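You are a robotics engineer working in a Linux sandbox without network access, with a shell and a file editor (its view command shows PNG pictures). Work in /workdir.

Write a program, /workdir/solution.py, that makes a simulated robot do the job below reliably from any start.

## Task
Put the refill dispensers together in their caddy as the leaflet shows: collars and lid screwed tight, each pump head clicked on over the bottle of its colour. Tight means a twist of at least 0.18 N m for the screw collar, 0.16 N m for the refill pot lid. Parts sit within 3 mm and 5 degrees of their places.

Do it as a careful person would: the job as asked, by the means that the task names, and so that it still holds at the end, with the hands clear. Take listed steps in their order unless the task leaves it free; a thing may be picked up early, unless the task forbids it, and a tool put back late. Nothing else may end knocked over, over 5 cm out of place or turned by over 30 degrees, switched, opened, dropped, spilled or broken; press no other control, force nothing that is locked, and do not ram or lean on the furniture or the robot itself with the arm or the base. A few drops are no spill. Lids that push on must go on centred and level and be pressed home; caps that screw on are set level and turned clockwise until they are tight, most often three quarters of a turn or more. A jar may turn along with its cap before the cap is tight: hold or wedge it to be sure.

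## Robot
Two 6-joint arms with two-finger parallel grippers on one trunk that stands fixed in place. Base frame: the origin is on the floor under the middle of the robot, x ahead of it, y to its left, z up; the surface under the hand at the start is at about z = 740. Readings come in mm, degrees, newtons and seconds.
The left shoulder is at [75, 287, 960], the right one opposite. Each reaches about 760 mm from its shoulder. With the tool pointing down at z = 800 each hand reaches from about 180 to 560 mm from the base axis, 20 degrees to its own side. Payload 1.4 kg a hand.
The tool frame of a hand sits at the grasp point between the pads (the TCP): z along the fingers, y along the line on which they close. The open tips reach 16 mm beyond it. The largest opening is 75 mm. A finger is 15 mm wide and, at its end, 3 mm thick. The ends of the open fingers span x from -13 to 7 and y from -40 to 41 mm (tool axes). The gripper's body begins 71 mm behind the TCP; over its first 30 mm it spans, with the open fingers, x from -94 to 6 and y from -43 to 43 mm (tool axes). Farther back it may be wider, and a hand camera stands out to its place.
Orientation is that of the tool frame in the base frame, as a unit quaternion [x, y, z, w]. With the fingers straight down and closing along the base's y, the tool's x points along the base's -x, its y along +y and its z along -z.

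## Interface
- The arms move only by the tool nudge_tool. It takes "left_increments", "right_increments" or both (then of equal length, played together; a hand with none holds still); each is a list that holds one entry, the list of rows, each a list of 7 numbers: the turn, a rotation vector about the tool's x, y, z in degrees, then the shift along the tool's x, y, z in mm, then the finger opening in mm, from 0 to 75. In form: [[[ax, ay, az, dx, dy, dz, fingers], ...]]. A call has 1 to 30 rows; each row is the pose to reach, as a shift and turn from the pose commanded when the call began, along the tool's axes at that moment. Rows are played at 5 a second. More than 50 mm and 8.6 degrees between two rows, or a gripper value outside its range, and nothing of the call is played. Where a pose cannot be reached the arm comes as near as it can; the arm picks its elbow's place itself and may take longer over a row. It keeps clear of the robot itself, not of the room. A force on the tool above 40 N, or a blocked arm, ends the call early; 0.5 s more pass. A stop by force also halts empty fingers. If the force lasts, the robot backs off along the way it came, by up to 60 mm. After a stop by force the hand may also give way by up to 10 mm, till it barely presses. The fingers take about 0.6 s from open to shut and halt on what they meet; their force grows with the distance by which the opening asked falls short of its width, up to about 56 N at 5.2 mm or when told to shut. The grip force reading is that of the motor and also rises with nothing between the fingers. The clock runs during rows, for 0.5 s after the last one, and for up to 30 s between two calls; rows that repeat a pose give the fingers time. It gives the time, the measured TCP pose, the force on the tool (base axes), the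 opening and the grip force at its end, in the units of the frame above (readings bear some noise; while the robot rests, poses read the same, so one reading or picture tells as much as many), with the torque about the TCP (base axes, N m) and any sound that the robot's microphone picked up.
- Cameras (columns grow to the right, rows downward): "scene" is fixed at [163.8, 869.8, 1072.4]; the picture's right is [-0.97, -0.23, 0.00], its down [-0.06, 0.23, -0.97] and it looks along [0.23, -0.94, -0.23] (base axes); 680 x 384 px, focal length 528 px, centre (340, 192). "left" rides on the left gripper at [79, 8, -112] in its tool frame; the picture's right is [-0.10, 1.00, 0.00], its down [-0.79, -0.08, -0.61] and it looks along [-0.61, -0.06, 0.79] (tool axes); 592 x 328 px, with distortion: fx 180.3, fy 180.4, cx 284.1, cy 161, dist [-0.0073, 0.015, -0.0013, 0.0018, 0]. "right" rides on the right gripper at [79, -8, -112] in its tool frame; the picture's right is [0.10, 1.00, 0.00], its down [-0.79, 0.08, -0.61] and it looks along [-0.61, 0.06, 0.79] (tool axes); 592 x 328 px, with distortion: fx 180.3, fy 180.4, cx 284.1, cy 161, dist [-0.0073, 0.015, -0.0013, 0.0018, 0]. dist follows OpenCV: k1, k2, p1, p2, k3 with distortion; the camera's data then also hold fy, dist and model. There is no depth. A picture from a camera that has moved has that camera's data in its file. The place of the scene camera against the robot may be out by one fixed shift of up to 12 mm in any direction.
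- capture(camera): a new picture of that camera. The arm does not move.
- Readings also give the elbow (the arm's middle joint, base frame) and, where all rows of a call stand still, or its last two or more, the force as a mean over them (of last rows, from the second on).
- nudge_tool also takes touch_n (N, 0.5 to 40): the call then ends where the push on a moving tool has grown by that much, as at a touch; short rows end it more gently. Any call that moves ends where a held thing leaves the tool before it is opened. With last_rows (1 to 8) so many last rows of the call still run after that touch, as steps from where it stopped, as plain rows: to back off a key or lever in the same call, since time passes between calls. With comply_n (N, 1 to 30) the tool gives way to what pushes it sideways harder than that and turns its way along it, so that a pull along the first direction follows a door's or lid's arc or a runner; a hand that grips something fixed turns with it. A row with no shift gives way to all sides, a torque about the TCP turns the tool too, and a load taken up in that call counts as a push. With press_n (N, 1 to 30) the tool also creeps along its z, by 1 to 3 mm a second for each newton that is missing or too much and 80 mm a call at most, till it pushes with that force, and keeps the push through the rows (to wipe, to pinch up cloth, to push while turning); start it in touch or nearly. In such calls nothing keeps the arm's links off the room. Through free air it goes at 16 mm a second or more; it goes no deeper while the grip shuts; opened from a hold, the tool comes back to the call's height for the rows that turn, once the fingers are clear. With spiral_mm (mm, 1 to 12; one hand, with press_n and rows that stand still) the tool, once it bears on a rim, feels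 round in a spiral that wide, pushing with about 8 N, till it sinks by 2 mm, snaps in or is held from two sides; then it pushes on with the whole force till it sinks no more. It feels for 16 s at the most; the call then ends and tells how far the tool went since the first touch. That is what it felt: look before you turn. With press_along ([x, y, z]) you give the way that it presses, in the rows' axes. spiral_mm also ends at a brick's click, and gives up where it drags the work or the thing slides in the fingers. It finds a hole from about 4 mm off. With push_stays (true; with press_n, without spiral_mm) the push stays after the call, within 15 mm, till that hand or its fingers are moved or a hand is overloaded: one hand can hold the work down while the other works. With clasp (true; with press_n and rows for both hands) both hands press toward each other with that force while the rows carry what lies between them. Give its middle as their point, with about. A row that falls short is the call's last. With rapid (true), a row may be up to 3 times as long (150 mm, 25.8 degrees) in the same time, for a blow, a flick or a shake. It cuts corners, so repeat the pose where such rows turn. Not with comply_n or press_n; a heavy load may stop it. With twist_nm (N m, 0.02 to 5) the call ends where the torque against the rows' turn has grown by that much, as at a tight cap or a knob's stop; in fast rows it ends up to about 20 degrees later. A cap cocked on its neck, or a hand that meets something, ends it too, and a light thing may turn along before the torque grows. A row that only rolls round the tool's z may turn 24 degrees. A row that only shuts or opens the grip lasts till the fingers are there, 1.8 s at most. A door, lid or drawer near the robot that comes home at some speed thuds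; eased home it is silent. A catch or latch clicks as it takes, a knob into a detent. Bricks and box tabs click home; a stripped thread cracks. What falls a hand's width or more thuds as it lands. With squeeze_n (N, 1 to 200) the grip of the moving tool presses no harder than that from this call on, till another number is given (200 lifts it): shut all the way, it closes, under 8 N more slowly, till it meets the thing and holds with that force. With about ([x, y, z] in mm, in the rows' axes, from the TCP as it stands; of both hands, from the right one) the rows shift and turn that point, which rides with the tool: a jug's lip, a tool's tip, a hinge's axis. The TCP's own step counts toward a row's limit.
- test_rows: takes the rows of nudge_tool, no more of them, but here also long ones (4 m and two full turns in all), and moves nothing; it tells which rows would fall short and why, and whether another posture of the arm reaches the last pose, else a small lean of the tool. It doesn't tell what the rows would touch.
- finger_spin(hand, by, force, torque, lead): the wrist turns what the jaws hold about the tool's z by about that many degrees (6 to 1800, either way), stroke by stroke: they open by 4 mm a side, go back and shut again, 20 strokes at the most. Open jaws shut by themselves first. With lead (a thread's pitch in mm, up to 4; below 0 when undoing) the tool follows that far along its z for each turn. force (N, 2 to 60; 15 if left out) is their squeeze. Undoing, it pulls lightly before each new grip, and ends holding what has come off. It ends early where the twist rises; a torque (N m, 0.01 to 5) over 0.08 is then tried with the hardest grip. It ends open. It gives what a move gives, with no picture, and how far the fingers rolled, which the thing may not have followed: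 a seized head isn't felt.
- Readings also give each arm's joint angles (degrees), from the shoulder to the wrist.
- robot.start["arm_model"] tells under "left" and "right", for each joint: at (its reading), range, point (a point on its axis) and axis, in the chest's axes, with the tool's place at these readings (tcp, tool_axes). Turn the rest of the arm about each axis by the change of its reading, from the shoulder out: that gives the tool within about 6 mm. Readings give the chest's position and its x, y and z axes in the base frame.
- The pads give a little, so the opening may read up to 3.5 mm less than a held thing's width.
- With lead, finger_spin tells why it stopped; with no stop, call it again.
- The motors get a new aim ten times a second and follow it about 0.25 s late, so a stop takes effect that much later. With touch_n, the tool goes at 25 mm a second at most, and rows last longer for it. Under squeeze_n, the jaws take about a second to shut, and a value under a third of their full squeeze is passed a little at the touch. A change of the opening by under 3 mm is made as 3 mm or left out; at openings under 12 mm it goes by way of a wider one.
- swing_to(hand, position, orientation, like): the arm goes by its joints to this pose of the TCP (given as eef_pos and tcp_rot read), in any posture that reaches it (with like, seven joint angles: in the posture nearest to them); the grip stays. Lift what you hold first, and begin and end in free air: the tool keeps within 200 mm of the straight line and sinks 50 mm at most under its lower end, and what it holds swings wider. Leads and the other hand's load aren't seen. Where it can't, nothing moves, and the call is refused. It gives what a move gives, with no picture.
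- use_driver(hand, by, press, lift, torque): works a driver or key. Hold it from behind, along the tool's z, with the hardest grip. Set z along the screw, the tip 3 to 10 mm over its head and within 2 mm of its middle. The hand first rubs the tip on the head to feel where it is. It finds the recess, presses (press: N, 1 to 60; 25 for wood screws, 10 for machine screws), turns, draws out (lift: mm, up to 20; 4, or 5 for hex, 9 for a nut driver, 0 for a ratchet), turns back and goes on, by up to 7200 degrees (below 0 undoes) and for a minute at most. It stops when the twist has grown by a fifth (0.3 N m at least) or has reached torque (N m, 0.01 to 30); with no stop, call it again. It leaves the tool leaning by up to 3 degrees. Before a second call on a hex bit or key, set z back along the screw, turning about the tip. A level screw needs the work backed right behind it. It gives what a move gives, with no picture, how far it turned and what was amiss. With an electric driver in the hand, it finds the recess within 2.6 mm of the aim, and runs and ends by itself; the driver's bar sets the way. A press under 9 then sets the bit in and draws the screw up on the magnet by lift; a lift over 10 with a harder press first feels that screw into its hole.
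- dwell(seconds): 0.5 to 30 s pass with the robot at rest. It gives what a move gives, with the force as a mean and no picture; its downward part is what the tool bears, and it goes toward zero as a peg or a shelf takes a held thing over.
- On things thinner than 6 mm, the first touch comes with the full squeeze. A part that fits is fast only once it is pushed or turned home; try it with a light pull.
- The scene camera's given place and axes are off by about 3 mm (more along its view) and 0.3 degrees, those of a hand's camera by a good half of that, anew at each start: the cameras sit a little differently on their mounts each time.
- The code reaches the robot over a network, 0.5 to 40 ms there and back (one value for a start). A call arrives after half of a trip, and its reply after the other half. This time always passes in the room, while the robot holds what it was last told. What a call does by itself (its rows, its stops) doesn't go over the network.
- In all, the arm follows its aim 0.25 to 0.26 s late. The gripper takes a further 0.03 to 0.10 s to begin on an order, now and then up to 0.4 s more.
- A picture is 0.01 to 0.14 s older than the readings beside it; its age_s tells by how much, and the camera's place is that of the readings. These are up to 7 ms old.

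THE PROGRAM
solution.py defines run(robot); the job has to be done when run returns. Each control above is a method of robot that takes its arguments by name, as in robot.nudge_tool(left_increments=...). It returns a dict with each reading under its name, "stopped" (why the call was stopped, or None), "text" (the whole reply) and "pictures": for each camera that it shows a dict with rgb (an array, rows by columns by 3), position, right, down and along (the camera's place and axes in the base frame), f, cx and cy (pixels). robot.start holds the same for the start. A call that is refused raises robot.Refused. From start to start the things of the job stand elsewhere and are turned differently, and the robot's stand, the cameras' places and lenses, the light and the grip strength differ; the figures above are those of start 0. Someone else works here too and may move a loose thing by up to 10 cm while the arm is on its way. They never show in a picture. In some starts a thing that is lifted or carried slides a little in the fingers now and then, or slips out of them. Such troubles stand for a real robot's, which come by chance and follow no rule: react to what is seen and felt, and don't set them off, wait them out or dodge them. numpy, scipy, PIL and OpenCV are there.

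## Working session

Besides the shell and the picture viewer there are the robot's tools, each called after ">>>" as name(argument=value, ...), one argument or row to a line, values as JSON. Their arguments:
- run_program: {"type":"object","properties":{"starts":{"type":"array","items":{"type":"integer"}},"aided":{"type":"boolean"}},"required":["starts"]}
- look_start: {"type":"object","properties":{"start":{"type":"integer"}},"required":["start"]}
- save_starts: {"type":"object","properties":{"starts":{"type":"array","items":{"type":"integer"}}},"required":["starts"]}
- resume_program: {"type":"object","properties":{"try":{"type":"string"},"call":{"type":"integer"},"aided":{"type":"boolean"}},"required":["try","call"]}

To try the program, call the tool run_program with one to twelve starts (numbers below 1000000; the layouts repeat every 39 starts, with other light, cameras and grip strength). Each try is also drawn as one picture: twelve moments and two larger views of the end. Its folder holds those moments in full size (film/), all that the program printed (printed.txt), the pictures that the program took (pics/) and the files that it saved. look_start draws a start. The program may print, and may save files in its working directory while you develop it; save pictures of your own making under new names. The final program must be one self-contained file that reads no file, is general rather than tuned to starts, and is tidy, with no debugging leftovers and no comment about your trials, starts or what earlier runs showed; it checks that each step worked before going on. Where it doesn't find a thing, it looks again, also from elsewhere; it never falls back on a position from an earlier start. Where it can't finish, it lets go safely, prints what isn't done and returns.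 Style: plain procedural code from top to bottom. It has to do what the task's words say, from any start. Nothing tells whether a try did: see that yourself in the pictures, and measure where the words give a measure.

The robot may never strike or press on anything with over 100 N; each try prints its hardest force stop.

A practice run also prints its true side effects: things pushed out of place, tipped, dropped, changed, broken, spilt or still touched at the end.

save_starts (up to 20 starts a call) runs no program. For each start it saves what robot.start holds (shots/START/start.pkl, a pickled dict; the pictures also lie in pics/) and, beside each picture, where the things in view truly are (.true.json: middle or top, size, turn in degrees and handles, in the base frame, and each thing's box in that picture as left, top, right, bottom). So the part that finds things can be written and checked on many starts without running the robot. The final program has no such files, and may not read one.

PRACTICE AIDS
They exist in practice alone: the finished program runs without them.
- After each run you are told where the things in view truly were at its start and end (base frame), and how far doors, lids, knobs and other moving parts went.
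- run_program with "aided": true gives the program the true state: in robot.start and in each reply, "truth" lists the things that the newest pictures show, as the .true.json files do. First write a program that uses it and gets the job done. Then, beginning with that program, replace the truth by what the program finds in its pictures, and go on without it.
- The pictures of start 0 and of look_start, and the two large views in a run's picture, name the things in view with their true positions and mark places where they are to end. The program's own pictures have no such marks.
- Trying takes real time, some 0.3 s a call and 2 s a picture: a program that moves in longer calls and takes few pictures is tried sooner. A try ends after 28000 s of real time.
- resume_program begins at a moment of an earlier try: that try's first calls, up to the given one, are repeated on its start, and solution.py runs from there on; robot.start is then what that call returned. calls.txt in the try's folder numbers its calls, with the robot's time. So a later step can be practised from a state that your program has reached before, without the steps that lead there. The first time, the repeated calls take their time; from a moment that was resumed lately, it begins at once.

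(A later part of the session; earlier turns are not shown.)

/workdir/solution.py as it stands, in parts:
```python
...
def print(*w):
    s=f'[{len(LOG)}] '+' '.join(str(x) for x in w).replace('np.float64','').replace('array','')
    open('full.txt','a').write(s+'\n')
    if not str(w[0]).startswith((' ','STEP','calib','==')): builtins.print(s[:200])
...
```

```bash
cd /workdir; cat src/75_screwing.py src/80_job.py; python3 dev/calls.py 052_start95 158 194 | cut -c1-200
```

```text
# ---------------------------------------------------------------- screwing

LEAD = 3.0
TIGHT = 0.28  # N m, well above what is asked for and well below what strips a thread
STILL_TIGHT = 0.23  # N m, which a tight cap has to withstand in a fresh grip


def high_grip(cap, yaw, pitch):
    """A grip high on a cap, which keeps the fingertips off the jar's shoulder."""
    return raised(grip_pose(cap.kind, yaw, pitch), (2.5 if cap.kind == "lid" else 1) + pitch / 15)


def stroke_range(hand, cap, pitch):
    """The longest run of grip yaws, in the cap's frame, over which the hand can turn it."""
    outward = bearing(cap.T[:3, 3] - shoulder(hand)) - bearing(cap.T[:, 0])
    runs = [[]]
    for yaw in outward + np.arange(-105, 106, 7.5):
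        if stance_cost(hand, cap.T @ high_grip(cap, yaw, pitch), GRIP[cap.kind][0] + 11, 16, stack_at(cap.T)) < 2.5:
            runs[-1].append(yaw)
        else:
            runs.append([])
    run = max(runs, key=len) or [0]
    return run[0], run[-1]


def best_strokes(cap):
    """The hand and pitch that turn the cap farthest in one stroke, and the yaws at the stroke's ends."""
    options = [(hand, pitch, *stroke_range(hand, cap, pitch)) for hand in SIDE for pitch in (0, 8, 15, 22, 30)]
    hand, pitch, last, first = max(options, key=lambda o: min(o[3] - o[2], 150) - 1.5 * o[1] + 20 * (o[0] == S.working) - 200 * (o[3] - o[2] < 20))
    if first - last < 20:
        raise Mishap("no hand can turn it there")
    return hand, pitch, last, first


def arc(hand, cap, pitch, start, end, step, force=0.0):
    """The joints that take the hand round the cap's axis between two yaws, pushing down with a force."""
    rows = []
    for yaw in np.linspace(start, end, int(abs(end - start) / step) + 2)[1:]:
        grip = high_grip(cap, yaw, pitch)
        q = joints_at(hand, cap.T @ grip)
        rows.append(q + lead_for(hand, q, -UP * force, inverse(grip)[:3, 3]))
    return rows


def yaw_on(hand, cap, near):
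    """The hand's yaw in the cap's frame."""
    return near + wrap(bearing((inverse(cap.T) @ tool(hand))[:, 1]) - 90 - near)


def twist_of(hand):
    """The clockwise twist with which the hand turns, without the joints' friction."""
    return S.reading[hand + "_ft_torque"][2] - 0.04


def tighten(hand, cap, pitch, yaw, last, twist):
    """Turns on in small steps, pressing down so that the caddy stays; tells whether the cap got tight."""
    firm = 0
    while yaw - 4 > last - 8 and firm < 2:
        rows = arc(hand, cap, pitch, yaw, yaw - 3.6, 1.5, 10.0)
        play(hand, rows + rows[-1:])
        yaw = yaw_on(hand, cap, yaw)
        note("   tighten", round(yaw, 1), round(twist_of(hand), 2), S.reading[hand + "_ft_torque"])
        firm += twist_of(hand) > twist
    return firm == 2


def screw(cap):
    """Turns a cap that sits on its neck clockwise, stroke by stroke, till a fresh grip finds it tight."""
    hand, pitch, last, first = best_strokes(cap)
    note("  strokes", hand, pitch, round(last), round(first))
    size, turn, tight = GRIP[cap.kind][0], 0.0, False
    travel(hand, raised(cap.T @ high_grip(cap, first, pitch), 30), size + 11)
    sight_pocket(look(hand), cap.seat[0])
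    while turn < 1400:
        settle(hand, cap.T @ high_grip(cap, first, pitch), 1.0, tries=3)
        shut_on(hand, size, 200)
        yaw, twist = first, STILL_TIGHT if tight else TIGHT
        if not tight:
            rows = arc(hand, cap, pitch, first, last, 7 if turn < 400 else 4, 2.5)
            tight = play(hand, rows + rows[-1:], twist_nm=0.15) or twist_of(hand) > 0.15
            yaw = yaw_on(hand, cap, (first + last) / 2)
            note("  stroke", round(turn + first - yaw), tight, round(twist_of(hand), 2), difference(tool(hand), cap.T @ high_grip(cap, yaw, pitch))[:3], width(hand))
        if tight:
            tight = tighten(hand, cap, pitch, yaw, last, twist)
            yaw = yaw_on(hand, cap, yaw)
            note("  tightened", round(turn + first - yaw), round(first - yaw), tight)
        turn += first - yaw
        height = max(cap.seat[1] - LEAD * (first - yaw) / 360, HOME[cap.kind])
        cap.T, cap.seat = raised(cap.T, height - cap.seat[1]), (cap.seat[0], height)
        relax(hand)
        set_fingers(hand, size + 11)
        if tight and first - yaw < 12:
            withdraw(hand, 45)
            return
        play(hand, arc(hand, cap, pitch, yaw, first, 8))
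    raise Mishap("it turns without getting tight")
# ---------------------------------------------------------------- the job

COLOURS = ("green", "blue", "pink", "gold")  # of the jars, pocket by pocket
# Heights of a part's foot over the pocket's floor: where it may catch, where it comes to rest, and where it ends.
CATCH = {"bottle": 22, "pot": 22, "insert": 32, "collar": 95, "lid": 56, "head": 122.5}
REST = {"bottle": 0, "pot": 0, "insert": 14, "collar": 88, "lid": 50, "head": 119}
HOME = {"bottle": 0, "pot": 0, "insert": 14, "collar": 82, "lid": 45, "head": 114}
# The heights at which it halts on its way down, and the force with which it is felt in.
HOVER = {"bottle": (47, 27), "pot": (47, 27), "insert": (114, 102, 83, 38), "collar": (138, 126, 112),
         "lid": (78, 62), "head": (147, 129)}
FEEL = {"bottle": 4.5, "pot": 4.5, "insert": 2.5, "collar": 3.5, "lid": 3.5, "head": 2.5}
# Where it is tried in turn, along the camera's view and across it.
TRIALS = ((0, 0), (2.5, 0), (-2.5, 0), (0, 2.2), (0, -2.2), (4.5, 0), (-4.5, 0))


def parts_in(pocket):
    return sorted((thing for thing in S.things if thing.seat is not None and thing.seat[0] == pocket), key=lambda part: part.seat[1])


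def sight_pocket(view, pocket):
    """Measures where the caddy and the jar in a pocket stand; gives the pose of that jar's foot or of the pocket."""
    seen = refit(S.caddy, [view], standing(S.caddy, 3))
    follow_caddy()
    axis = seat_at(pocket, 0)
    for part in parts_in(pocket):
        if (part.kind in JARS or part.kind in ("lid", "collar") and not seen) and refit(part, [view], standing(part, 1)):
            axis[:2, 3], seen = part.T[:2, 3], seen or part.match > 0.6
    if not seen:
        raise Mishap("the caddy is not where it was")
    for part in parts_in(pocket):
        part.T = raised(axis, part.seat[1])
    return axis


def height_over(hand, base):
    return held_pose(hand)[2, 3] - base[2, 3]


def bring_over(hand, pocket, turn):
    """Holds a part high over its pocket, and has the caddy looked for where it is not below."""
    thing = S.holding[hand]
    tops = [part.seat[1] + 2 * middle_of(part.kind)[2] for part in S.things if part.seat is not None]
    for _ in range(3):
        high = drawn_in(hand, seat_at(pocket, max(HOVER[thing.kind][0], max(tops, default=0) + 10)) @ turn @ inverse(thing.held))
        if high is None:
            raise Mishap("the caddy is out of reach")
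        travel(hand, high)
        if refit(S.caddy, [look(hand)], standing(S.caddy, 4), (6, 4, 3, 2, 2)):
            break
        locate_caddy()


def descend(hand, base):
    """Lowers the held part to just over where it may catch; tells whether nothing has held it up."""
    return all(hold_at(hand, raised(base, height), 1.2) for height in HOVER[S.holding[hand].kind][1:])


def feel_in(hand, base):
    """Lowers the held part, circling where it catches; tells whether it has come to rest in its place."""
    kind = S.holding[hand].kind
    catch, rest, force = CATCH[kind], REST[kind], FEEL[kind]
    through = catch - min(3.5, (catch - rest) / 2)
    creep(hand, raised(base, catch - 2) @ inverse(S.holding[hand].held), 2)
    bear(hand, raised(base, catch - 2), force - 1.5)
    note("  touch", difference(held_pose(hand), base))
    for radii in ((0.5, 2.5), (2.5, 4.5)):
        bear(hand, raised(base, catch), force, radii, 3)
        note("  wiggle", difference(held_pose(hand), base))
        if height_over(hand, base) < through:
            break
    height = through + 1
    while rest + 1 < height_over(hand, base) < height - 1:
        height = height_over(hand, base)
        bear(hand, pose([*held_pose(hand)[:2, 3], base[2, 3] + max(height - 6, rest)], base[:3, :3]), force - 0.5, (1, 1), 1)
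        note("  down", difference(held_pose(hand), base))
    return height_over(hand, base) < min(rest + 6, through)


def press_on(hand, base):
    """Sets the held head on its stem and presses ever harder while it sinks; tells whether it has snapped on."""
    touch, S.snapped = raised(base, CATCH["head"] - 2), False
    creep(hand, touch @ inverse(S.holding[hand].held), 2)
    bear(hand, touch, 1.5)
    note("  touch", difference(held_pose(hand), base))
    top = height_over(hand, base)
    bear(hand, touch, FEEL["head"], (0.5, 2.5), 3)
    note("  wiggle", difference(held_pose(hand), base))
    for force in (8, 13, 17, 21, 25, 29):
        bear(hand, pose([*held_pose(hand)[:2, 3], base[2, 3] + REST["head"]], base[:3, :3]), force)
        note("  press", force, difference(held_pose(hand), base), S.snapped)
        if S.snapped or not 0.17 * force < top - height_over(hand, base) < 3 + 0.4 * force:
            break
    return S.snapped


def check_seat(thing, pocket, height):
    """Looks, if need be also from elsewhere, whether a part sits at this height in its pocket; gives its turn there."""
    thing.seat = pocket, height
    follow_caddy()
    for angle, allowed in ((None, 3.2), (0, 3.2), (50, 5)):
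        view = look(S.working) if angle is None else look_at(centre(thing), 170, parts_in(pocket), slant(angle))
        sight_pocket(view, pocket)
        seat = thing.T
        seen = refit(thing, [view], [0.5, 0.5, 3, 1, 1, standing(thing, 2)[5]]) and thing.match > 0.55
        miss, thing.T = difference(thing.T, seat), seat
        note("  seat", seen, miss)
        if seen and abs(miss[2]) < allowed:
            return miss[5]
    thing.seat = None
    raise Mishap("it does not sit in its place")


def place_caddy():
    """Stands the caddy where both hands can work on it."""
    if not S.front_known:
        locate_caddy()
        find_front()
        S.front_known = True
    plan = fetch(S.caddy, caddy_places, False)
    set_down(plan.hand, plan.goal, plan.goal)
    locate_caddy()


def put_in(thing, pocket):
    """Puts a jar into its pocket, an insert into its bottle, a cap on its neck or a head on its stem."""
    kind = thing.kind
    plan = fetch(thing, lambda: [(0, seat_at(pocket, REST[kind]))], True)
    hand = plan.hand
    bring_over(hand, pocket, plan.turn)
    for ahead, aside in TRIALS:
        travel(hand, seat_at(pocket, HOVER[kind][0]) @ plan.turn @ inverse(thing.held))
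        base = sight_pocket(check_load(hand), pocket) @ plan.turn
        if descend(hand, base):
            base = sight_pocket(look(hand) if kind == "insert" else check_load(hand), pocket) @ plan.turn
            base = pose(rot_z(bearing(tool(hand)[:, 1]) - 90) @ [ahead, aside, 0]) @ base
            hold_at(hand, raised(base, CATCH[kind] + 3))
            note("  hover", difference(held_pose(hand), base))
            if press_on(hand, base) if kind == "head" else feel_in(hand, base):
                break
        relax(hand)
        withdraw(hand, HOVER[kind][0] - height_over(hand, base))
    else:
        raise Mishap("it does not go in")
    relax(hand)
    thing.seat = pocket, (HOME if kind == "head" else REST)[kind]
    let_go(hand, 55 if kind == "bottle" else 40)


def set_in(thing, pocket):
    """Puts a part in its place unless it is there already, and checks it; gives its turn against that place.

    A part that was last known over its pocket may have dropped in, so every second attempt looks there first.
    """
    if thing.seat is None and S.attempt % 2 and thing.T is not None and (thing.kind != "head" or S.snapped):
        if np.linalg.norm(centre(thing)[:2] - seat_at(pocket, 0)[:2, 3]) < 20:
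            thing.seat = pocket, (HOME if thing.kind == "head" else REST)[thing.kind]
    if thing.seat is None:
        put_in(thing, pocket)
    return check_seat(thing, *thing.seat)


def screw_on(cap, pocket):
    set_in(cap, pocket)
    screw(cap)
    check_seat(cap, pocket, HOME[cap.kind])


def click_on(head, pocket):
    """Clicks a head on and turns it till its nozzle points to the caddy's front."""
    for allowed in (2.5, 2.8, 3.1, 3.5):
        askew = set_in(head, pocket)
        if abs(askew) < allowed:
            return
        options = stances(head, [(0, head.T)], True, True)
        if not options:
            break
        hand, grip = min(options, key=lambda option: options[option][0] + 2 * (option[0] != S.working))
        as_it_is = turned(head.T @ grip_pose("head", *grip), head.T[:3, 3], askew * UP)
        travel(hand, raised(as_it_is, 25), 30)
        settle(hand, as_it_is, 0.8)
        shut_on(hand, GRIP["head"][0], 15)
        creep(hand, turned(tool(hand), head.T[:3, 3], -np.sign(askew) * (abs(askew) - 1) * UP))
        relax(hand)
        set_fingers(hand, 30)
        withdraw(hand, 40)
    raise Mishap("its nozzle does not point to the front")


def next_of(kind, colour=None):
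    """A part of this kind that is not yet in the caddy; one whose place is known comes first."""
    loose = [thing for thing in S.things if thing.kind == kind and colour in (None, thing.colour) and thing.seat is None]
    return min(loose, key=lambda thing: np.inf if thing.T is None else thing.T[0, 3])


def look_round():
    """Calibrates the arms and finds the furniture and the parts."""
    views, T = learn_the_arms()
    learn_wood(views)
    S.caddy = new_thing("caddy", T)
    find_furniture(views)
    for T in rack_places():
        new_thing("insert", T, "white")
    kinds = ["bottle"] * 3 + ["pot"] + ["collar"] * 3 + ["lid"] + ["head"] * 3
    find_all([new_thing(kind, None, colour) for kind, colour in zip(kinds, COLOURS + ("gold",) * 4 + COLOURS[:3])], views)


def stand_back():
    if any(S.holding.values()):
        raise Mishap("a hand still holds something")
    if S.working is not None:
        travel(S.working, parking_pose(S.working))


def achieve(what, step, *arguments):
    """Tries a step till it has worked, getting clear and going about it differently after each mishap; tells whether it has."""
    note("STEP", what)
    S.failed, S.snapped = [], False
    for S.attempt in range(8):
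        try:
            S.visited = []
            if S.attempt and S.front_known:
                locate_caddy()
            step(*arguments)
            return True
        except Mishap as mishap:
            print(f"{what}: {mishap}")
        S.failed += S.visited
        if not any(map(recover, (put_aside, ease_aside, ease_aside, feel_down))):
            break
    return False


def run(robot):
    begin(robot)
    jars = (("pot", 3), ("bottle", 0), ("bottle", 1), ("bottle", 2))
    steps = [(f"the {COLOURS[pocket]} {kind} into its pocket", set_in, kind, COLOURS[pocket], pocket) for kind, pocket in jars]
    steps += [(f"an insert into the {COLOURS[pocket]} bottle", set_in, "insert", None, pocket) for pocket in range(3)]
    steps += [(f"a collar on the {COLOURS[pocket]} bottle", screw_on, "collar", None, pocket) for pocket in range(3)]
    steps += [(f"the {COLOURS[pocket]} head on its bottle", click_on, "head", COLOURS[pocket], pocket) for pocket in range(3)]
    steps += [("the lid on the pot", screw_on, "lid", None, 3)]
    left = [what for what, *_ in steps]
    if achieve("looking round", look_round) and achieve("the caddy to a handy place", place_caddy):
        for what, step, kind, colour, pocket in steps:
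            if not achieve(what, step, next_of(kind, colour), pocket):
                break
            left.remove(what)
    achieve("the hands clear", stand_back)
    print("Not done: " + "; ".join(left) if left else "All done.")
159 l 28 [  -8.6   -0.9  -77.8 -261.8 -226.8  -10.6    0. ] | [ 298.2 -138.5  879.3] [-0.6  2.3 -0.7] 39.4  
161 l 5 [-0.  -0.  -0.1 -3.2 -8.7 19.9  0. ] | [ 304.1 -149.4  859. ] [-3.   4.3 -0.9] 39.4  
163 l 10 [-0.3  2.1 -0.4  1.5  1.  16.9  0. ] | [ 304.  -148.2  839.5] [ 0.9 -2.1  0.8] 39.4  
164 l 2 [ 0.2  0.2  0.4  0.9 -0.8 -0.3  0. ] | [ 302.6 -148.1  836.1] [-5.9 10.7 -0.9] 39.4  
165 l 3 [ 0.8 -0.7 -0.4 -2.6 -2.3 -6.5  0. ] | [ 303.8 -151.9  846. ] [-8.1 12.4 -0.9] 39.4  
166 l 4 [-1.2  0.6  0.1  2.5  3.9  9.4  0. ] | [ 302.1 -147.9  835.1] [ 0.9 -1.1  1.4] 39.4  
167 l 2 [-0.  -0.2  0.2  0.3  0.  -0.2  0. ] | [ 302.5 -147.6  835.4] [ 1.  -2.4  0. ] 39.4  
168 l 2 [-0.2  0.3  0.1  1.2  0.3 -1.6  0. ] | [ 301.7 -148.2  838.9] [ 0.4 -0.1  0. ] 39.4  
169 l 2 [ 0.3 -0.3 -0.  -1.2 -0.7 -2.3  0. ] | [ 301.8 -147.6  838.3] [ 0.5 -2.8  0.1] 39.4  
170 l 2 [-0.4  0.3  0.   0.8  1.  -1.7  0. ] | [ 302.2 -148.4  844.4] [-1.4  2.6 -0.7] 39.4  
171 l 2 [ 0.5 -0.5 -0.1 -1.9 -1.2 -3.7  0. ] | [ 303.2 -150.   848.4] [-1.4  2.7 -0.1] 39.4  
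172 l 26 [ -0.6  -0.6   0.   40.  284.1 -13.1   0. ] | [300.4 138.5 849. ] [-0.5 -0.5  0.7] 39.4  
173 l 3 [-0.3 -0.2  0.1 -0.7  0.1  1.9  0. ] | [300.8 138.1 847.5] [0.9 0.1 1. ] 39.4  
174 l 3 [ 0.   0.  -0.   0.4 -0.1  3.   0. ] | [301.1 137.5 843.9] [0.3 0.7 1.1] 39.4  
175 l 3 [ 0.  -0.   0.   0.4  0.   3.   0. ] | [300.5 138.1 840.9] [-0.4 -0.3 -0.1] 39.4  
176 l 3 [ 0.  -0.  -0.   0.4 -0.   3.   0. ] | [301.2 137.7 837.8] [-0.5  0.3  1.5] 39.4  
177 l 3 [-0.   0.   0.   0.4  0.   3.   0. ] | [300.9 137.9 835.2] [-0.5  0.5  0.9] 39.4  
178 l 3 [ 0.  -0.   0.   0.4  0.   3.   0. ] | [301.3 137.7 832.2] [0.8 0.1 1.3] 39.4  
179 l 3 [-0.   0.  -0.   0.4  0.   3.   0. ] | [301.  137.7 828.6] [-0.7 -0.2  1.1] 39.4  
180 l 3 [ 0.  -0.   0.   0.4  0.   3.   0. ] | [301.4 137.2 825.9] [0.2 0.3 0.5] 39.4  
181 l 3 [ 0.  -0.   0.1  0.4  0.1  3.   0. ] | [300.9 137.5 822.6] [0.7 0.8 0.8] 39.4  
182 l 3 [ 0.  -0.   0.   0.4  0.   3.   0. ] | [301.3 137.7 819.6] [-0.5 -0.2  0.8] 39.4  
183 l 3 [ 0.   0.  -0.1  0.4 -0.1  3.   0. ] | [301.5 137.3 816.7] [-0.3  0.6  0.1] 39.4  
184 l 3 [-0.   0.   0.1  0.4  0.1  3.   0. ] | [301.5 137.4 813.6] [0.9 0.5 0.3] 39.4  
185 l 3 [ 0.   0.  -0.1  0.4 -0.1  3.   0. ] | [301.3 137.3 810.6] [-0.2  0.   0.9] 39.4  
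186 l 3 [ 0.  -0.   0.   0.4  0.   3.   0. ] | [301.4 137.3 807.8] [0.3 0.7 0.8] 39.4  
187 l 3 [ 0.  -0.   0.1  0.4  0.1  3.   0. ] | [300.8 138.1 804.6] [ 0.2 -0.8  1.2] 39.4  
188 l 3 [ 0.  -0.  -0.   0.3 -0.1  2.9  0. ] | [301.2 137.4 802.2] [0.4 0.2 2. ] 39.4  
189 l 3 [-0.   0.   0.   0.5  0.1  3.   0. ] | [301.  137.2 801.8] [-0.4  0.3  4.4] 39.4  
190 l 2 [ 0.2 -0.6 -0.1 -2.9 -1.  -5.5  0. ] | [301.2 137.4 802.5] [ 1.8 -1.  -0.9] 39.4  
191 l 2 [ 0.   0.   0.   0.   0.   0.  51.4] | [301.1 137.4 802.5] [ 1.1 -0.7 -0.4] 51.5  
192 l 10 [ -0.    0.3  -0.1  -6.8   0.2 -58.4  51.4] | [300.  138.5 858.3] [-0.3  0.2 -1. ] 51.5  
193 l 13 [   8.    -5.    41.4  -18.  -172.2  -17.8   75. ] | [295.5 -34.2 886.2] [-0.6  1.7 -0.6] 75.1  
```

```bash
cd /workdir; cat src/50_calibration.py src/55_finding.py
```

```text
# ---------------------------------------------------------------- calibration

def polar_pose(hand, azimuth, radius, z, pitch=0.0, yaw=0.0):
    """A tool pose given about the hand's own shoulder, with angles counted outward."""
    azimuth, yaw = SIDE[hand] * azimuth, SIDE[hand] * yaw
    place = shoulder(hand) + radius * heading(azimuth)
    return pose([place[0], place[1], z], tool_axes(azimuth + yaw, pitch))


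def swing(hand, T, opening=None):
    joints = sweep(hand, S.aim[hand], joints_at(hand, T))
    return play(hand, joints + joints[-1:] * 2, opening)


def parking_pose(hand):
    """Up and aside; what the hand holds stays level."""
    pitch = 0 if S.holding[hand] is None else max(-np.degrees(np.arcsin(aim(hand)[2, 0])), 0)
    return polar_pose(hand, 10, 250 + 3 * pitch, 970, pitch)


def park(hand):
    swing(hand, parking_pose(hand))


def vantage(hand, target, distance, yaw=0.0, pitch=0.0, roll=0.0, lowest=900.0):
    """A pose in reach from which the hand's camera shows the target clear of the fingers."""
    outward = bearing(target - shoulder(hand))
    R = tool_axes(outward + yaw, pitch, roll)
    place = target - R @ (MOUNT[hand][:3, 3] + distance * np.array([-0.33, 0.0, 0.94]))
    place[2] = max(place[2], lowest)
    for back in sorted(range(-200, 300, 10), key=abs):
        T = pose(place - back * heading(outward), R)
        if joint_room(joints_at(hand, T)) > 5 and T[0, 3] > 215:
            return T
    return None


def sight_caddy(view, guesses):
    """The caddy as one view shows it, starting from these poses, or None."""
    caddy = SimpleNamespace(kind="caddy")
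    spread = [20, 20, 15, 4, 4, 6]
    fits = [fit_edges(caddy, T, [view], spread, (6, 4, 3, 2, 2)) for T in guesses]
    best = max(fits, key=lambda fit: fit.match * (fit.count > 70))
    fits = [best] + [fit_edges(caddy, best.T @ pose([shift, 0, 0]), [view], spread, (4, 3, 2, 2)) for shift in (-62, 62)]
    best = max(fits, key=lambda fit: fit.match * (fit.count > 70))
    best.view, best.camera = view, view.camera
    return best if best.match > 0.8 and best.count > 70 else None


def set_errors(x):
    """Sets the arms' model from a list of errors: the trunk's, then each arm's seat, joints and camera."""
    chest = pose([0, 0, 960])
    trunk = chest @ moved(np.eye(4), x[:6]) @ inverse(chest)
    for hand, (seat, zero, mount) in zip(SIDE, x[6:42].reshape(2, 3, 6)):
        S.stand[hand] = trunk @ moved(pose(shoulder(hand)), seat) @ pose(-shoulder(hand))
        S.zero[hand] = zero
        S.flange[hand] = moved(MOUNT[hand], mount) @ inverse(MOUNT[hand])


def calibrate(sightings):
    """Fits the arms' errors so that all sightings show one caddy that stands level on the table."""
    first = sightings[0].T
    level = pose([first[0, 3], first[1, 3], TABLE], rot_z(bearing(first[:, 0])))
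    arm = [2, 2, 2, 0.3, 0.3, 0.01] + [1.2, 1.2, 1.2, 2.5, 2.5, 3] + [1, 1, 1, 0.15, 0.15, 0.15]
    stiffness = 1 / np.array([8, 6, 4, 0.5, 1.0, 0.8] + arm + arm + [100, 100, 30]) ** 2
    noise = np.diag([0.4, 0.4, 0.3, 0.06, 0.06, 0.06]) ** 2
    scales = [np.linalg.cholesky(np.linalg.inv(np.linalg.inv(s.information) + noise)).T for s in sightings]
    seen = [s.T if s.T[:3, 0] @ level[:3, 0] > 0 else s.T @ pose([0, 0, 0], rot_z(180)) for s in sightings]

    def misses(x):
        set_errors(x)
        caddy = moved(level, np.array([x[42], x[43], 0, 0, 0, x[44]]))
        return np.concatenate([scale @ difference(s.camera @ inverse(camera_pose(s.view)) @ caddy, T)
                               for s, scale, T in zip(sightings, scales, seen)])

    x = np.zeros(len(stiffness))
    for scale in (100, 30, 10, 5, 3, 2, 2):
        miss = misses(x)
        if scale > 4:
            J = np.array([misses(x + 0.001 * e) - miss for e in np.eye(len(x))]).T / 0.001
        weight = np.repeat(1 / (1 + (miss.reshape(-1, 6) ** 2).mean(1) / scale ** 2), 6)
        x -= np.linalg.solve(J.T @ (J * weight[:, None]) + np.diag(stiffness), J.T @ (weight * miss) + stiffness * x)
    miss = misses(x).reshape(-1, 6)
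    S.errors = x
    return moved(level, np.array([x[42], x[43], 0, 0, 0, x[44]])), np.sqrt((miss ** 2).mean(1))


def survey(hand):
    """Pictures of the hand's half of the table."""
    views = []
    for azimuth, radius, pitch in ((25, 300, 10), (15, 440, 20), (-12, 450, 20), (-15, 330, 15), (-42, 340, 15),
                                   (-40, 250, 0), (0, 230, 0)):
        swing(hand, polar_pose(hand, azimuth - 6 * (S.attempt % 3), radius, 960, pitch))
        views.append(look(hand))
    return views


def study_caddy(hand, T):
    """Sightings of the caddy from postures that differ in every joint."""
    views, sightings = [], []
    for distance, yaw, pitch, roll in ((250, 0, 10, 0), (240, -60, 5, 20), (270, -25, 30, -20),
                                       (300, 0, 40, 0), (270, 25, 30, 20), (240, 60, 5, -20)):
        spot = vantage(hand, T[:3, 3] + UP * CADDY_TOP, distance, yaw, pitch, roll, lowest=920)
        if spot is not None:
            swing(hand, spot)
            views.append(look(hand))
            sighting = sight_caddy(views[-1], [T] + [guess for _, guess in caddy_guesses(views[-1])[:2]])
            sightings += [sighting] if sighting else []
    return views, sightings


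def learn_the_arms():
    """Looks over the table and calibrates both arms on the caddy; gives the views and the caddy's pose."""
    views = []
    set_errors(np.zeros(42))
    for hand in SIDE:
        park(hand)
    for hand in SIDE:
        views += survey(hand)
        park(hand)
    sightings = [sight_caddy(view, [guess for _, guess in caddy_guesses(view)[:3]]) for view in views]
    sightings = sorted(filter(None, sightings), key=lambda s: -s.match * min(s.count, 150))
    if not sightings:
        raise Mishap("the caddy is not to be seen")
    for hand in SIDE:
        T, _ = calibrate(sightings)
        more_views, more_sightings = study_caddy(hand, T)
        views, sightings = views + more_views, sightings + more_sightings
        park(hand)
    T, misses = calibrate(sightings)
    note("calibration", [s.view.hand[0] for s in sightings], misses)
    agreeing = [sighting.view.hand for sighting, miss in zip(sightings, misses) if miss < 3]
    if min(map(agreeing.count, SIDE)) < 4 or len(agreeing) < 0.75 * len(sightings):
        raise Mishap("the pictures of the caddy do not agree")
    for view in views:
        view.camera = camera_pose(view)
    return views, T
# ---------------------------------------------------------------- finding things

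CELL = 3.0
XS, YS = np.arange(130, 740, CELL), np.arange(-690, 690, CELL)
NUMBERS = itertools.count()
LYING = rot_x(90)
# The ways in which a kind of thing can rest, as turns from upright.
RESTS = {"bottle": [np.eye(3), LYING], "pot": [np.eye(3), LYING, rot_x(180)],
         "lid": [np.eye(3), rot_x(180)], "collar": [np.eye(3), LYING, rot_x(180)],
         "head": [np.eye(3), rot_x(180), LYING @ rot_z(76.5), LYING @ rot_z(-76.5)], "insert": [rot_x(83.5)],
         "caddy": [np.eye(3)]}
UPRIGHT = {"bottle": 0.15, "pot": 0.2, "lid": 0.08, "collar": 0.08, "head": 0.04, "insert": 0.0}  # how much likelier that is


def new_thing(kind, T=None, colour=None):
    thing = SimpleNamespace(number=next(NUMBERS), kind=kind, T=T, colour=colour, held=None, match=1.0, seat=None)
    S.things.append(thing)
    return thing


def things_of(*kinds):
    return [thing for thing in S.things if thing.kind in kinds and thing.T is not None]


@functools.lru_cache(None)
def hulls(kind):
    """The corners of each convex piece of a thing."""
    return [np.array([high[0] * heading(a) + z * UP for a in range(0, 360, 30) for z in (low[2], high[2])] if is_round
                     else list(itertools.product(*zip(low, high)))) for is_round, low, high in SOLIDS[kind]]


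def silhouette(view, kind, T, corner=(0, 0), size=None):
    """The pixels that a thing at pose T covers, in the whole picture or in a window of it."""
    mask = np.zeros(size or view.free.shape, np.uint8)
    for points in hulls(kind):
        points = apply(T, points)
        if ((points - view.camera[:3, 3]) @ view.camera[:3, 2]).min() > 5:
            pixels = np.clip(project(view.lens, view.camera, points) - corner, -2000, 2000)
            cv2.fillConvexPoly(mask, cv2.convexHull(np.round(8 * pixels).astype(np.int32)), 1, shift=3)
    return mask


def unexplained(view, thing):
    """The part of a picture in which neither the gripper nor another known thing shows."""
    covered = sum(silhouette(view, other.kind, other.T) for other in things_of("rack", *RESTS) if other is not thing)
    return (view.free > 0) & (cv2.dilate(covered, np.ones((3, 3), np.uint8)) == 0)


def share_maps(views, names, z, masks=None):
    """For each colour and each cell of a level plane, the share of the views that show the colour there."""
    grid = np.stack(np.broadcast_arrays(XS[:, None], YS[None, :], float(z)), -1)
    total = np.zeros(grid.shape[:2] + (len(names) + 1,))
    for view, mask in zip(views, masks or [view.free > 0 for view in views]):
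        layers = np.dstack([mask & colours(view)[name] for name in names] + [mask]).astype(np.float32)
        ray = view.camera[:3, 3] - grid
        steepness = np.maximum(ray[..., 2], 0) / np.linalg.norm(ray, axis=2)
        total += sample(layers, project(view.lens, view.camera, grid)) * (steepness ** 3 * (steepness > 0.25))[..., None]
    return np.moveaxis(total[..., :-1] / (total[..., -1:] + 0.01), -1, 0).astype(np.float32)


def best_patch(layers, yaws, allowed):
    """The level pose at which rectangles, each (map, x from, x to, y from, y to, weight), hold the most."""
    best, reach = (-np.inf, None), 80
    offsets = np.stack(np.meshgrid(*[CELL * np.arange(-reach, reach + 1)] * 2, indexing="ij"), -1)
    for yaw in yaws:
        x, y = np.moveaxis(offsets @ rot_z(yaw)[:2, :2], -1, 0)
        score = 0
        for image, x0, x1, y0, y1, weight in layers:
            inside = np.clip(np.minimum.reduce([x - x0, x1 - x, y - y0, y1 - y]) / CELL + 0.5, 0, 1)
            score = score + cv2.filter2D(image, -1, (weight * inside).astype(np.float32), borderType=cv2.BORDER_CONSTANT)
        i, j = np.unravel_index(np.where(allowed, score, -np.inf).argmax(), score.shape)
        if score[i, j] > best[0]:
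            best = score[i, j], pose([XS[i], YS[j], TABLE], rot_z(yaw))
    return best[1]


def find_furniture(views):
    """Finds the boards, the rack, the leaflet, the walls, the cloth and the table's front edge."""
    wood, pale = share_maps(views, ("wood", "pale"), TABLE + 4)
    x, y = np.meshgrid(XS, YS, indexing="ij")
    new_thing("shelf", np.eye(4))
    for kind, side in (("tray", y > 0), ("board", y < 0)):
        a, b = extent(kind)[1][:2]
        layers = [(pale - wood, -a, a, -b, b, 3), (wood - pale, -a - 25, a + 25, -b - 25, b + 25, 2)]
        board = new_thing(kind, best_patch(layers, range(-120, -59, 2), side))
        board.T = fit_edges(board, board.T, views, [4, 4, 0.1, 0.01, 0.01, 2], (4, 3, 2, 2)).T
    S.rack, S.bay = (new_thing(kind, board.T @ pose([0, RACK_Y, BOARD_TOP])) for kind in ("rack", "bay"))
    layers = [(pale - wood, -210, 210, 0, 25, 1), (wood - pale, -235, 235, -25, 0, 1),
              (wood - pale, -250, -215, 0, 25, 1), (wood - pale, 215, 250, 0, 25, 1)]
    new_thing("leaflet", best_patch(layers, range(-110, -69, 2), x > board.T[0, 3] + 120))
    pink = share_maps(views, ("pink",), TABLE + 25)[0]
    cloth = cv2.erode((pink > 0.7).astype(np.uint8), cv2.getStructuringElement(cv2.MORPH_ELLIPSE, (21, 21)))
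    rim = cloth > cv2.erode(cloth, np.ones((3, 3), np.uint8))
    for place in np.c_[x[rim], y[rim]]:
        if all(np.linalg.norm(place - other.T[:2, 3]) > 35 for other in things_of("cloth")):
            new_thing("cloth", pose([*place, TABLE]))
    middle = (XS > board.T[0, 3] - 150) & (XS < board.T[0, 3] + 100)
    walled = (pale[middle] > 0.5).mean(0) > 0.5
    for turn, side, near in ((0, 1, things_of("tray")[0]), (180, -1, board)):
        beyond = side * YS[walled & (side * (YS - near.T[1, 3]) > 150)]
        new_thing("wall", pose([400, side * (beyond.min(initial=700) - 15), TABLE], rot_z(turn)))
    front = XS[(wood[:, np.abs(YS) < 300] > 0.7).mean(1) > 0.6].min()
    patches = cv2.connectedComponents((pink > 0.5).astype(np.uint8))[1]
    S.table = (x > front) & ~np.isin(patches, patches[cloth > 0])


def ground_at(points, margin=0.0):
    """The height of the table or a board under points, or that of a board's rim where it is within the margin."""
    inside = np.max([(extent(board.kind)[1][:2] - np.abs(apply(inverse(board.T), points)[..., :2])).min(-1)
                     for board in things_of("tray", "board")], 0)
    return TABLE + np.where(np.abs(inside - 2) < margin, BOARD_RIM, BOARD_TOP * (inside > 0))


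def middle_of(kind):
    return UP * extent(kind)[0][2]


def centre(thing):
    return apply(thing.T, middle_of(thing.kind))


def resting(kind, R, place):
    """The pose of a thing, turned by R, that rests with its middle over a place."""
    lowest = (np.vstack(hulls(kind)) @ R[2]).min()
    return pose([*(place[:2] - R[:2] @ middle_of(kind)), ground_at([*place[:2], TABLE]) - lowest], R)


def likeness(thing, T, windows):
    """How well a thing at pose T matches a patch of its colour in the windows, from 0 to 1; each may be a little off."""
    both = either = 0.0
    for w in windows:
        shape = silhouette(w.view, thing.kind, T, w.corner, w.open.shape)
        inside, around = (cv2.matchTemplate(w.padded, mask.astype(np.float32), cv2.TM_CCORR)
                          for mask in (shape, cv2.dilate(shape, w.margin) - shape))
        shown = np.count_nonzero(shape & w.open)
        best = (w.discount * inside / (shown + around + 1)).argmax()
        both += w.weight * min(inside.flat[best], shown) * w.discount.flat[best]
        either += w.weight * (shown + around.flat[best])
    return both / max(either, 1e-9)


def windows_round(thing, point, views, masks):
    """The best few views of a point, each cut down to what lies near it."""
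    windows, radius = [], np.linalg.norm(np.vstack(hulls(thing.kind)) - middle_of(thing.kind), axis=1).max() + 7
    cross = np.vstack([np.eye(3), -np.eye(3)])
    for view, mask in zip(views, masks):
        ray = point - view.camera[:3, 3]
        distance, squareness = np.linalg.norm(ray), unit(ray) @ view.camera[:3, 2] * -unit(ray)[2]
        around = project(view.lens, view.camera, point + radius * cross @ view.camera[:3, :3].T)
        low, high = np.clip([around.min(0), around.max(0) + 1], 0, mask.shape[::-1]).astype(int)
        core = sample(mask.astype(np.float32), project(view.lens, view.camera, point + 0.35 * radius * cross)).mean()
        if core > 0.6 and squareness > 0.25 and (high - low).min() > 4:
            cut = np.s_[low[1]:high[1], low[0]:high[0]]
            colour = (colours(view)[thing.colour] & mask)[cut].astype(np.uint8)
            gap = int((3600 if thing.kind in JARS else 400) / distance) // 2 * 2 + 1
            colour = cv2.morphologyEx(np.pad(colour, gap), cv2.MORPH_CLOSE, np.ones((gap, gap), np.uint8))[gap:-gap, gap:-gap] & mask[cut]
            shifts = np.arange(-3, 4) * distance / view.lens["f"]
            windows.append(SimpleNamespace(view=view, corner=low, open=mask[cut], padded=np.pad(colour, 3).astype(np.float32),
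                                           margin=np.ones((int(1000 / distance) * 2 + 3,) * 2, np.uint8), rank=distance / (core ** 2 * squareness),
                                           discount=1 - 0.004 * np.add.outer(shifts ** 2, shifts ** 2),
                                           weight=(core * squareness) ** 2 / np.prod(np.ptp(around, axis=0)) / distance))
    return sorted(windows, key=lambda w: w.rank)[:4]


def climb(thing, R, place, windows):
    """Shifts and turns a resting thing for as long as it covers its colour better."""
    x = np.array([place[0], place[1], 0.0])
    best = likeness(thing, resting(thing.kind, R, x), windows)
    for size in (5, 2.5, 1.2):
        for step in size * np.vstack([np.diag([1, 1, 3]), np.diag([-1, -1, -3])]):
            for _ in range(4):
                score = likeness(thing, resting(thing.kind, rot_z((x + step)[2]) @ R, x + step), windows)
                if score <= best:
                    break
                x, best = x + step, score
    return best, resting(thing.kind, rot_z(x[2]) @ R, x)


def spots_for(thing, views, masks):
    """The places where the views show a patch of the thing's colour and about its size."""
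    size, points = min(extent(thing.kind)[1][0], 16) / CELL, []
    taken = [other for other in things_of("leaflet", "wall", "cloth", *RESTS) if other is not thing]
    for z in TABLE + np.array({"bottle": (70, 25), "pot": (50, 25)}.get(thing.kind, (13,))):
        share = share_maps(views, (thing.colour,), z, masks)[0]
        score = cv2.GaussianBlur(share, (0, 0), 0.6 * size) - cv2.GaussianBlur(share, (0, 0), 2.5 * size)
        peaks = np.argwhere(S.table & (score > 0.08) & (score == cv2.dilate(score, np.ones((11, 11), np.uint8))))
        spots = [np.array([XS[i], YS[j], TABLE + 4 + middle_of(thing.kind)[2]]) for i, j in sorted(peaks, key=lambda p: -score[tuple(p)])]
        points += [spot for spot in spots if all(gap_to(other, np.r_[spot, 0][None]) > 3 for other in taken)
                   and all(np.linalg.norm(spot - point) > 8 for point in points)][:5]
    return points


def edge_match(thing, T, views):
    """The pose near T that the views bear out by their edges, each on its own, and how well they do."""
    others = [other for other in things_of("rack", *RESTS) if other is not thing]
    starts = [T] + [pose(3 * heading(angle)) @ T for angle in range(0, 360, 90) if thing.kind in ("collar", "lid")]
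    fits = [max((fit_edges(thing, start, [view], [3, 3, 0.3, 0.1, 0.1, 8], (4, 3, 2, 2), others, SWELL[thing.kind])
                 for start in starts), key=lambda fit: fit.match) for view in views]
    step = np.median([difference(fit.T, T) for fit in fits], 0) * [1, 1, 0, 0, 0, 1]
    return sum(fit.match * fit.count for fit in fits) / (sum(fit.count for fit in fits) + 5), moved(T, step)


def shows_socket(T, views):
    """Whether the upper end of a head that stands at pose T has the dark hole in it."""
    top, circle = apply(T, middle_of("head")) + 9 * UP, np.array([heading(angle) for angle in range(0, 360, 30)])
    lights = [[sample(view.image, project(view.lens, view.camera, top + radius * circle)).sum(1) for radius in (1.5, 6)] for view in views]
    return np.median([np.percentile(inner, 25) / (np.median(outer) + 1) for inner, outer in lights]) < 0.55


def find_all(things, views):
    """Finds things afresh, each in what those before it leave unexplained."""
    for thing in things:
        thing.T = None
    for thing in things:
        find(thing, views)


def find(thing, views, near=None):
    """Looks for a thing that rests on the table or a board, and notes its pose; tells whether it is there."""
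    masks, found, checked = [unexplained(view, thing) for view in views], [], []
    for point in spots_for(thing, views, masks):
        windows = windows_round(thing, point, views, masks)
        for rest in RESTS[thing.kind] if windows and (near is None or np.linalg.norm((point - near)[:2]) < 25) else ():
            turns = sorted((rot_z(yaw) @ rest for yaw in range(0, 360, 20)),
                           key=lambda R: -likeness(thing, resting(thing.kind, R, point), windows))
            found.append((*climb(thing, turns[0], point, windows), windows))
    for score, T, windows in sorted(found, key=lambda item: -item[0])[:5]:
        for yaw in (0,) if thing.kind in ("collar", "lid", "head") else (0, 180) if abs(T[2, 2]) < 0.5 else range(-45, 45, 15):
            best_views = [w.view for w in windows[:3]]
            match, fitted = edge_match(thing, turned(T, apply(T, middle_of(thing.kind)), yaw * UP), best_views)
            if thing.kind != "head" or abs(T[2, 2]) < 0.9 or shows_socket(fitted, best_views) == (T[2, 2] < 0):
                checked.append((score + match + UPRIGHT[thing.kind] * (T[2, 2] > 0.9), score, match, fitted))
    checked.sort(key=lambda item: -item[0])
    note("  find", thing.kind, thing.colour, [(round(float(m), 2), round(float(s), 2), T[:2, 3].round().tolist(), round(tilt_of(T))) for t, s, m, T in checked[:5]])
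    if not checked or checked[0][0] < 1.1 or checked[0][2] < 0.42:
        return False
    thing.score, _, _, T = checked[0]
    if is_two_faced(thing.kind, T) and thing.T is not None and T[:3, 2] @ thing.T[:3, 2] < 0:
        T = turned(T, apply(T, middle_of(thing.kind)), 180 * UP)
    thing.T, thing.seat = T, None
    return True
```

```bash
cd /workdir; cat dev/dbg.py dev/x_full.py; python3 -c "import pyflakes" ; python3 --version
```

```text
import pickle, time, builtins, traceback
LOG=[]; TRUTH={}
class Spy:
    def __init__(s,robot): s.r=robot; s.start=robot.start; s.Refused=robot.Refused; s.note(robot.start)
    def note(s,r):
        for t in r.get('truth',[]) or []:
            k=t['name']
            if k in('pump insert','screw collar','pump head'):
                TRUTH[k]=[u for u in TRUTH.get(k,[]) if np.linalg.norm(np.subtract(u['centre'],t['centre']))>15]+[t]
            else: TRUTH[k]=[t]
    def __getattr__(s,name):
        def f(**k):
            r=getattr(s.r,name)(**k); s.note(r)
            LOG.append(dict(call=name,args=k,**{a:({c:{u:v for u,v in p.items() if u!='rgb'} for c,p in b.items()} if a=='pictures' else b) for a,b in r.items()},things=[(t.number,t.kind,t.colour,None if t.T is None else t.T.copy(),t.held,t.seat) for t in S.things if t.kind in RESTS] if name=='capture' else None,q={h:S.q[h]+S.slack[h] for h in S.q},opening=dict(S.opening),n=len(LOG)+1)); return r
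        return f
def dump(**k):
    pickle.dump(dict(start={k:v for k,v in S.robot.start.items() if k!='pictures'},log=LOG,errors=getattr(S,'errors',None),truth=TRUTH,**k),open('log.pkl','wb'))
def truth_pose(t):
    return pose([t['centre'][0],t['centre'][1],t['foot_top_z'][0]],rot_z(t['yaw']))
np.set_printoptions(precision=2, suppress=True, linewidth=200)
def checkpoint(tag=''):
    n=len(LOG)+getattr(S,'calls0',0); d={k:v for k,v in vars(S).items() if k not in('robot','reading')}; d['calls0']=n
    pickle.dump(d,open(f'state_{n}.pkl','wb')); print('== checkpoint',n,tag,round(time.process_time()))
def restore(robot,run,n):
    begin(Spy(robot)); vars(S).update(pickle.load(open(f'/workdir/runs/{run}/state_{n}.pkl','rb')))
    global NUMBERS; NUMBERS=itertools.count(1000)
def resync(robot):
    S.slack={h:np.zeros(6) for h in SIDE}; S.q={}; take(robot.start)
    for h in SIDE:
        S.opening[h]=75.0 if width(h)>70 else float(width(h)); aim_here(h)
def true_of(key,near):
    ts=[t for t in LOG[-1].get('truth') or [] if key in t['name']]
    t=min(ts,key=lambda t:np.linalg.norm(np.subtract(t['centre'][:2],near[:2])),default=None)
    return None if t is None else (t['centre'],t['yaw'],t['tilt'])
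import builtins, traceback
_lines=[]
def print(*w):
    s=f'[{len(LOG)}] '+' '.join(str(x) for x in w).replace('np.float64','').replace('array','')
    open('full.txt','a').write(s+'\n')
    if not str(w[0]).startswith((' ','STEP','calib','==')): builtins.print(s[:200])
def note(*w):
    if w[0]=='STEP': checkpoint(w[1])
    print(*w)
    if w[0] in('  refit','  load','  shut','  seat') and LOG[-1].get('truth'):
        pass
_run=run
def run(robot):
    try: _run(Spy(robot))
    except Exception: print('CRASH',traceback.format_exc()[-900:]); builtins.print(traceback.format_exc()[-700:])
    finally: dump(things=S.things)
Python 3.13.15Traceback (most recent call last):
  File "<string>", line 1, in <module>
    import pyflakes
ModuleNotFoundError: No module named 'pyflakes'
```

```bash
cd /workdir; grep -l CRASH runs/*/full.txt | tr '\n' ' '; echo; grep -h -A8 CRASH runs/04[5-9]*/full.txt runs/05*/full.txt | grep -i "error" | sort | uniq -c; cat > dev/final.py <<'E'
"""final.py : solution.py = src/*.py without the notes"""
import ast,glob,re
src=''.join(open(f).read().rstrip('\n')+'\n\n\n' for f in sorted(glob.glob('/workdir/src/*.py'))).rstrip('\n')+'\n'
tree=ast.parse(src); drop=set()
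def is_note(n): return isinstance(n,ast.Expr) and isinstance(n.value,ast.Call) and getattr(n.value.func,'id','')=='note'
for n in ast.walk(tree):
    if is_note(n) or isinstance(n,ast.If) and not n.orelse and all(map(is_note,n.body)): drop|=set(range(n.lineno,n.end_lineno+1))
    if isinstance(n,ast.FunctionDef) and n.name=='note': drop|=set(range(n.lineno,n.end_lineno+3))
out='\n'.join(l for i,l in enumerate(src.split('\n'),1) if i not in drop)
compile(out,'solution.py','exec'); open('/workdir/solution.py','w').write(out); print(len(out.split('\n')),'lines')
tree=ast.parse(out)
loads={n.id for n in ast.walk(tree) if isinstance(n,ast.Name) and isinstance(n.ctx,ast.Load)}
for n in tree.body:
    names=[n.name] if isinstance(n,(ast.FunctionDef,ast.ClassDef)) else [t.id for t in ast.walk(n) if isinstance(t,ast.Name) and isinstance(t.ctx,ast.Store)] if isinstance(n,ast.Assign) else []
    for a in names:
        if a not in loads and a!='run': print('unused global',a)
    if isinstance(n,ast.FunctionDef):
        st={t.id for t in ast.walk(n) if isinstance(t,ast.Name) and isinstance(t.ctx,ast.Store)}|{t.arg for t in ast.walk(n) if isinstance(t,ast.arg)}
        ld={t.id for t in ast.walk(n) if isinstance(t,ast.Name) and isinstance(t.ctx,ast.Load)}
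        if st-ld-{'_'}: print('unused in',n.name,st-ld-{'_'})
st={t.attr for t in ast.walk(tree) if isinstance(t,ast.Attribute) and isinstance(t.ctx,ast.Store)}|{k.arg for t in ast.walk(tree) if isinstance(t,ast.Call) and getattr(t.func,'id','')=='SimpleNamespace' for k in t.keywords}
ld={t.attr for t in ast.walk(tree) if isinstance(t,ast.Attribute) and isinstance(t.ctx,ast.Load)}
print('attributes never read',st-ld)
print('long lines',sum(len(l)>120 for l in out.split('\n')))
E
python3 dev/final.py; awk 'length>120{print FILENAME": "FNR": "length}' solution.py | wc -l;  awk 'length>130' solution.py | wc -l; grep -n "note" solution.py
```

```text
2276 lines
attributes never read {'size', 'errors', 'number', 'put'}
long lines 55
55
9
1113:    """Looks for a thing that rests on the table or a board, and notes its pose; tells whether it is there."""
```

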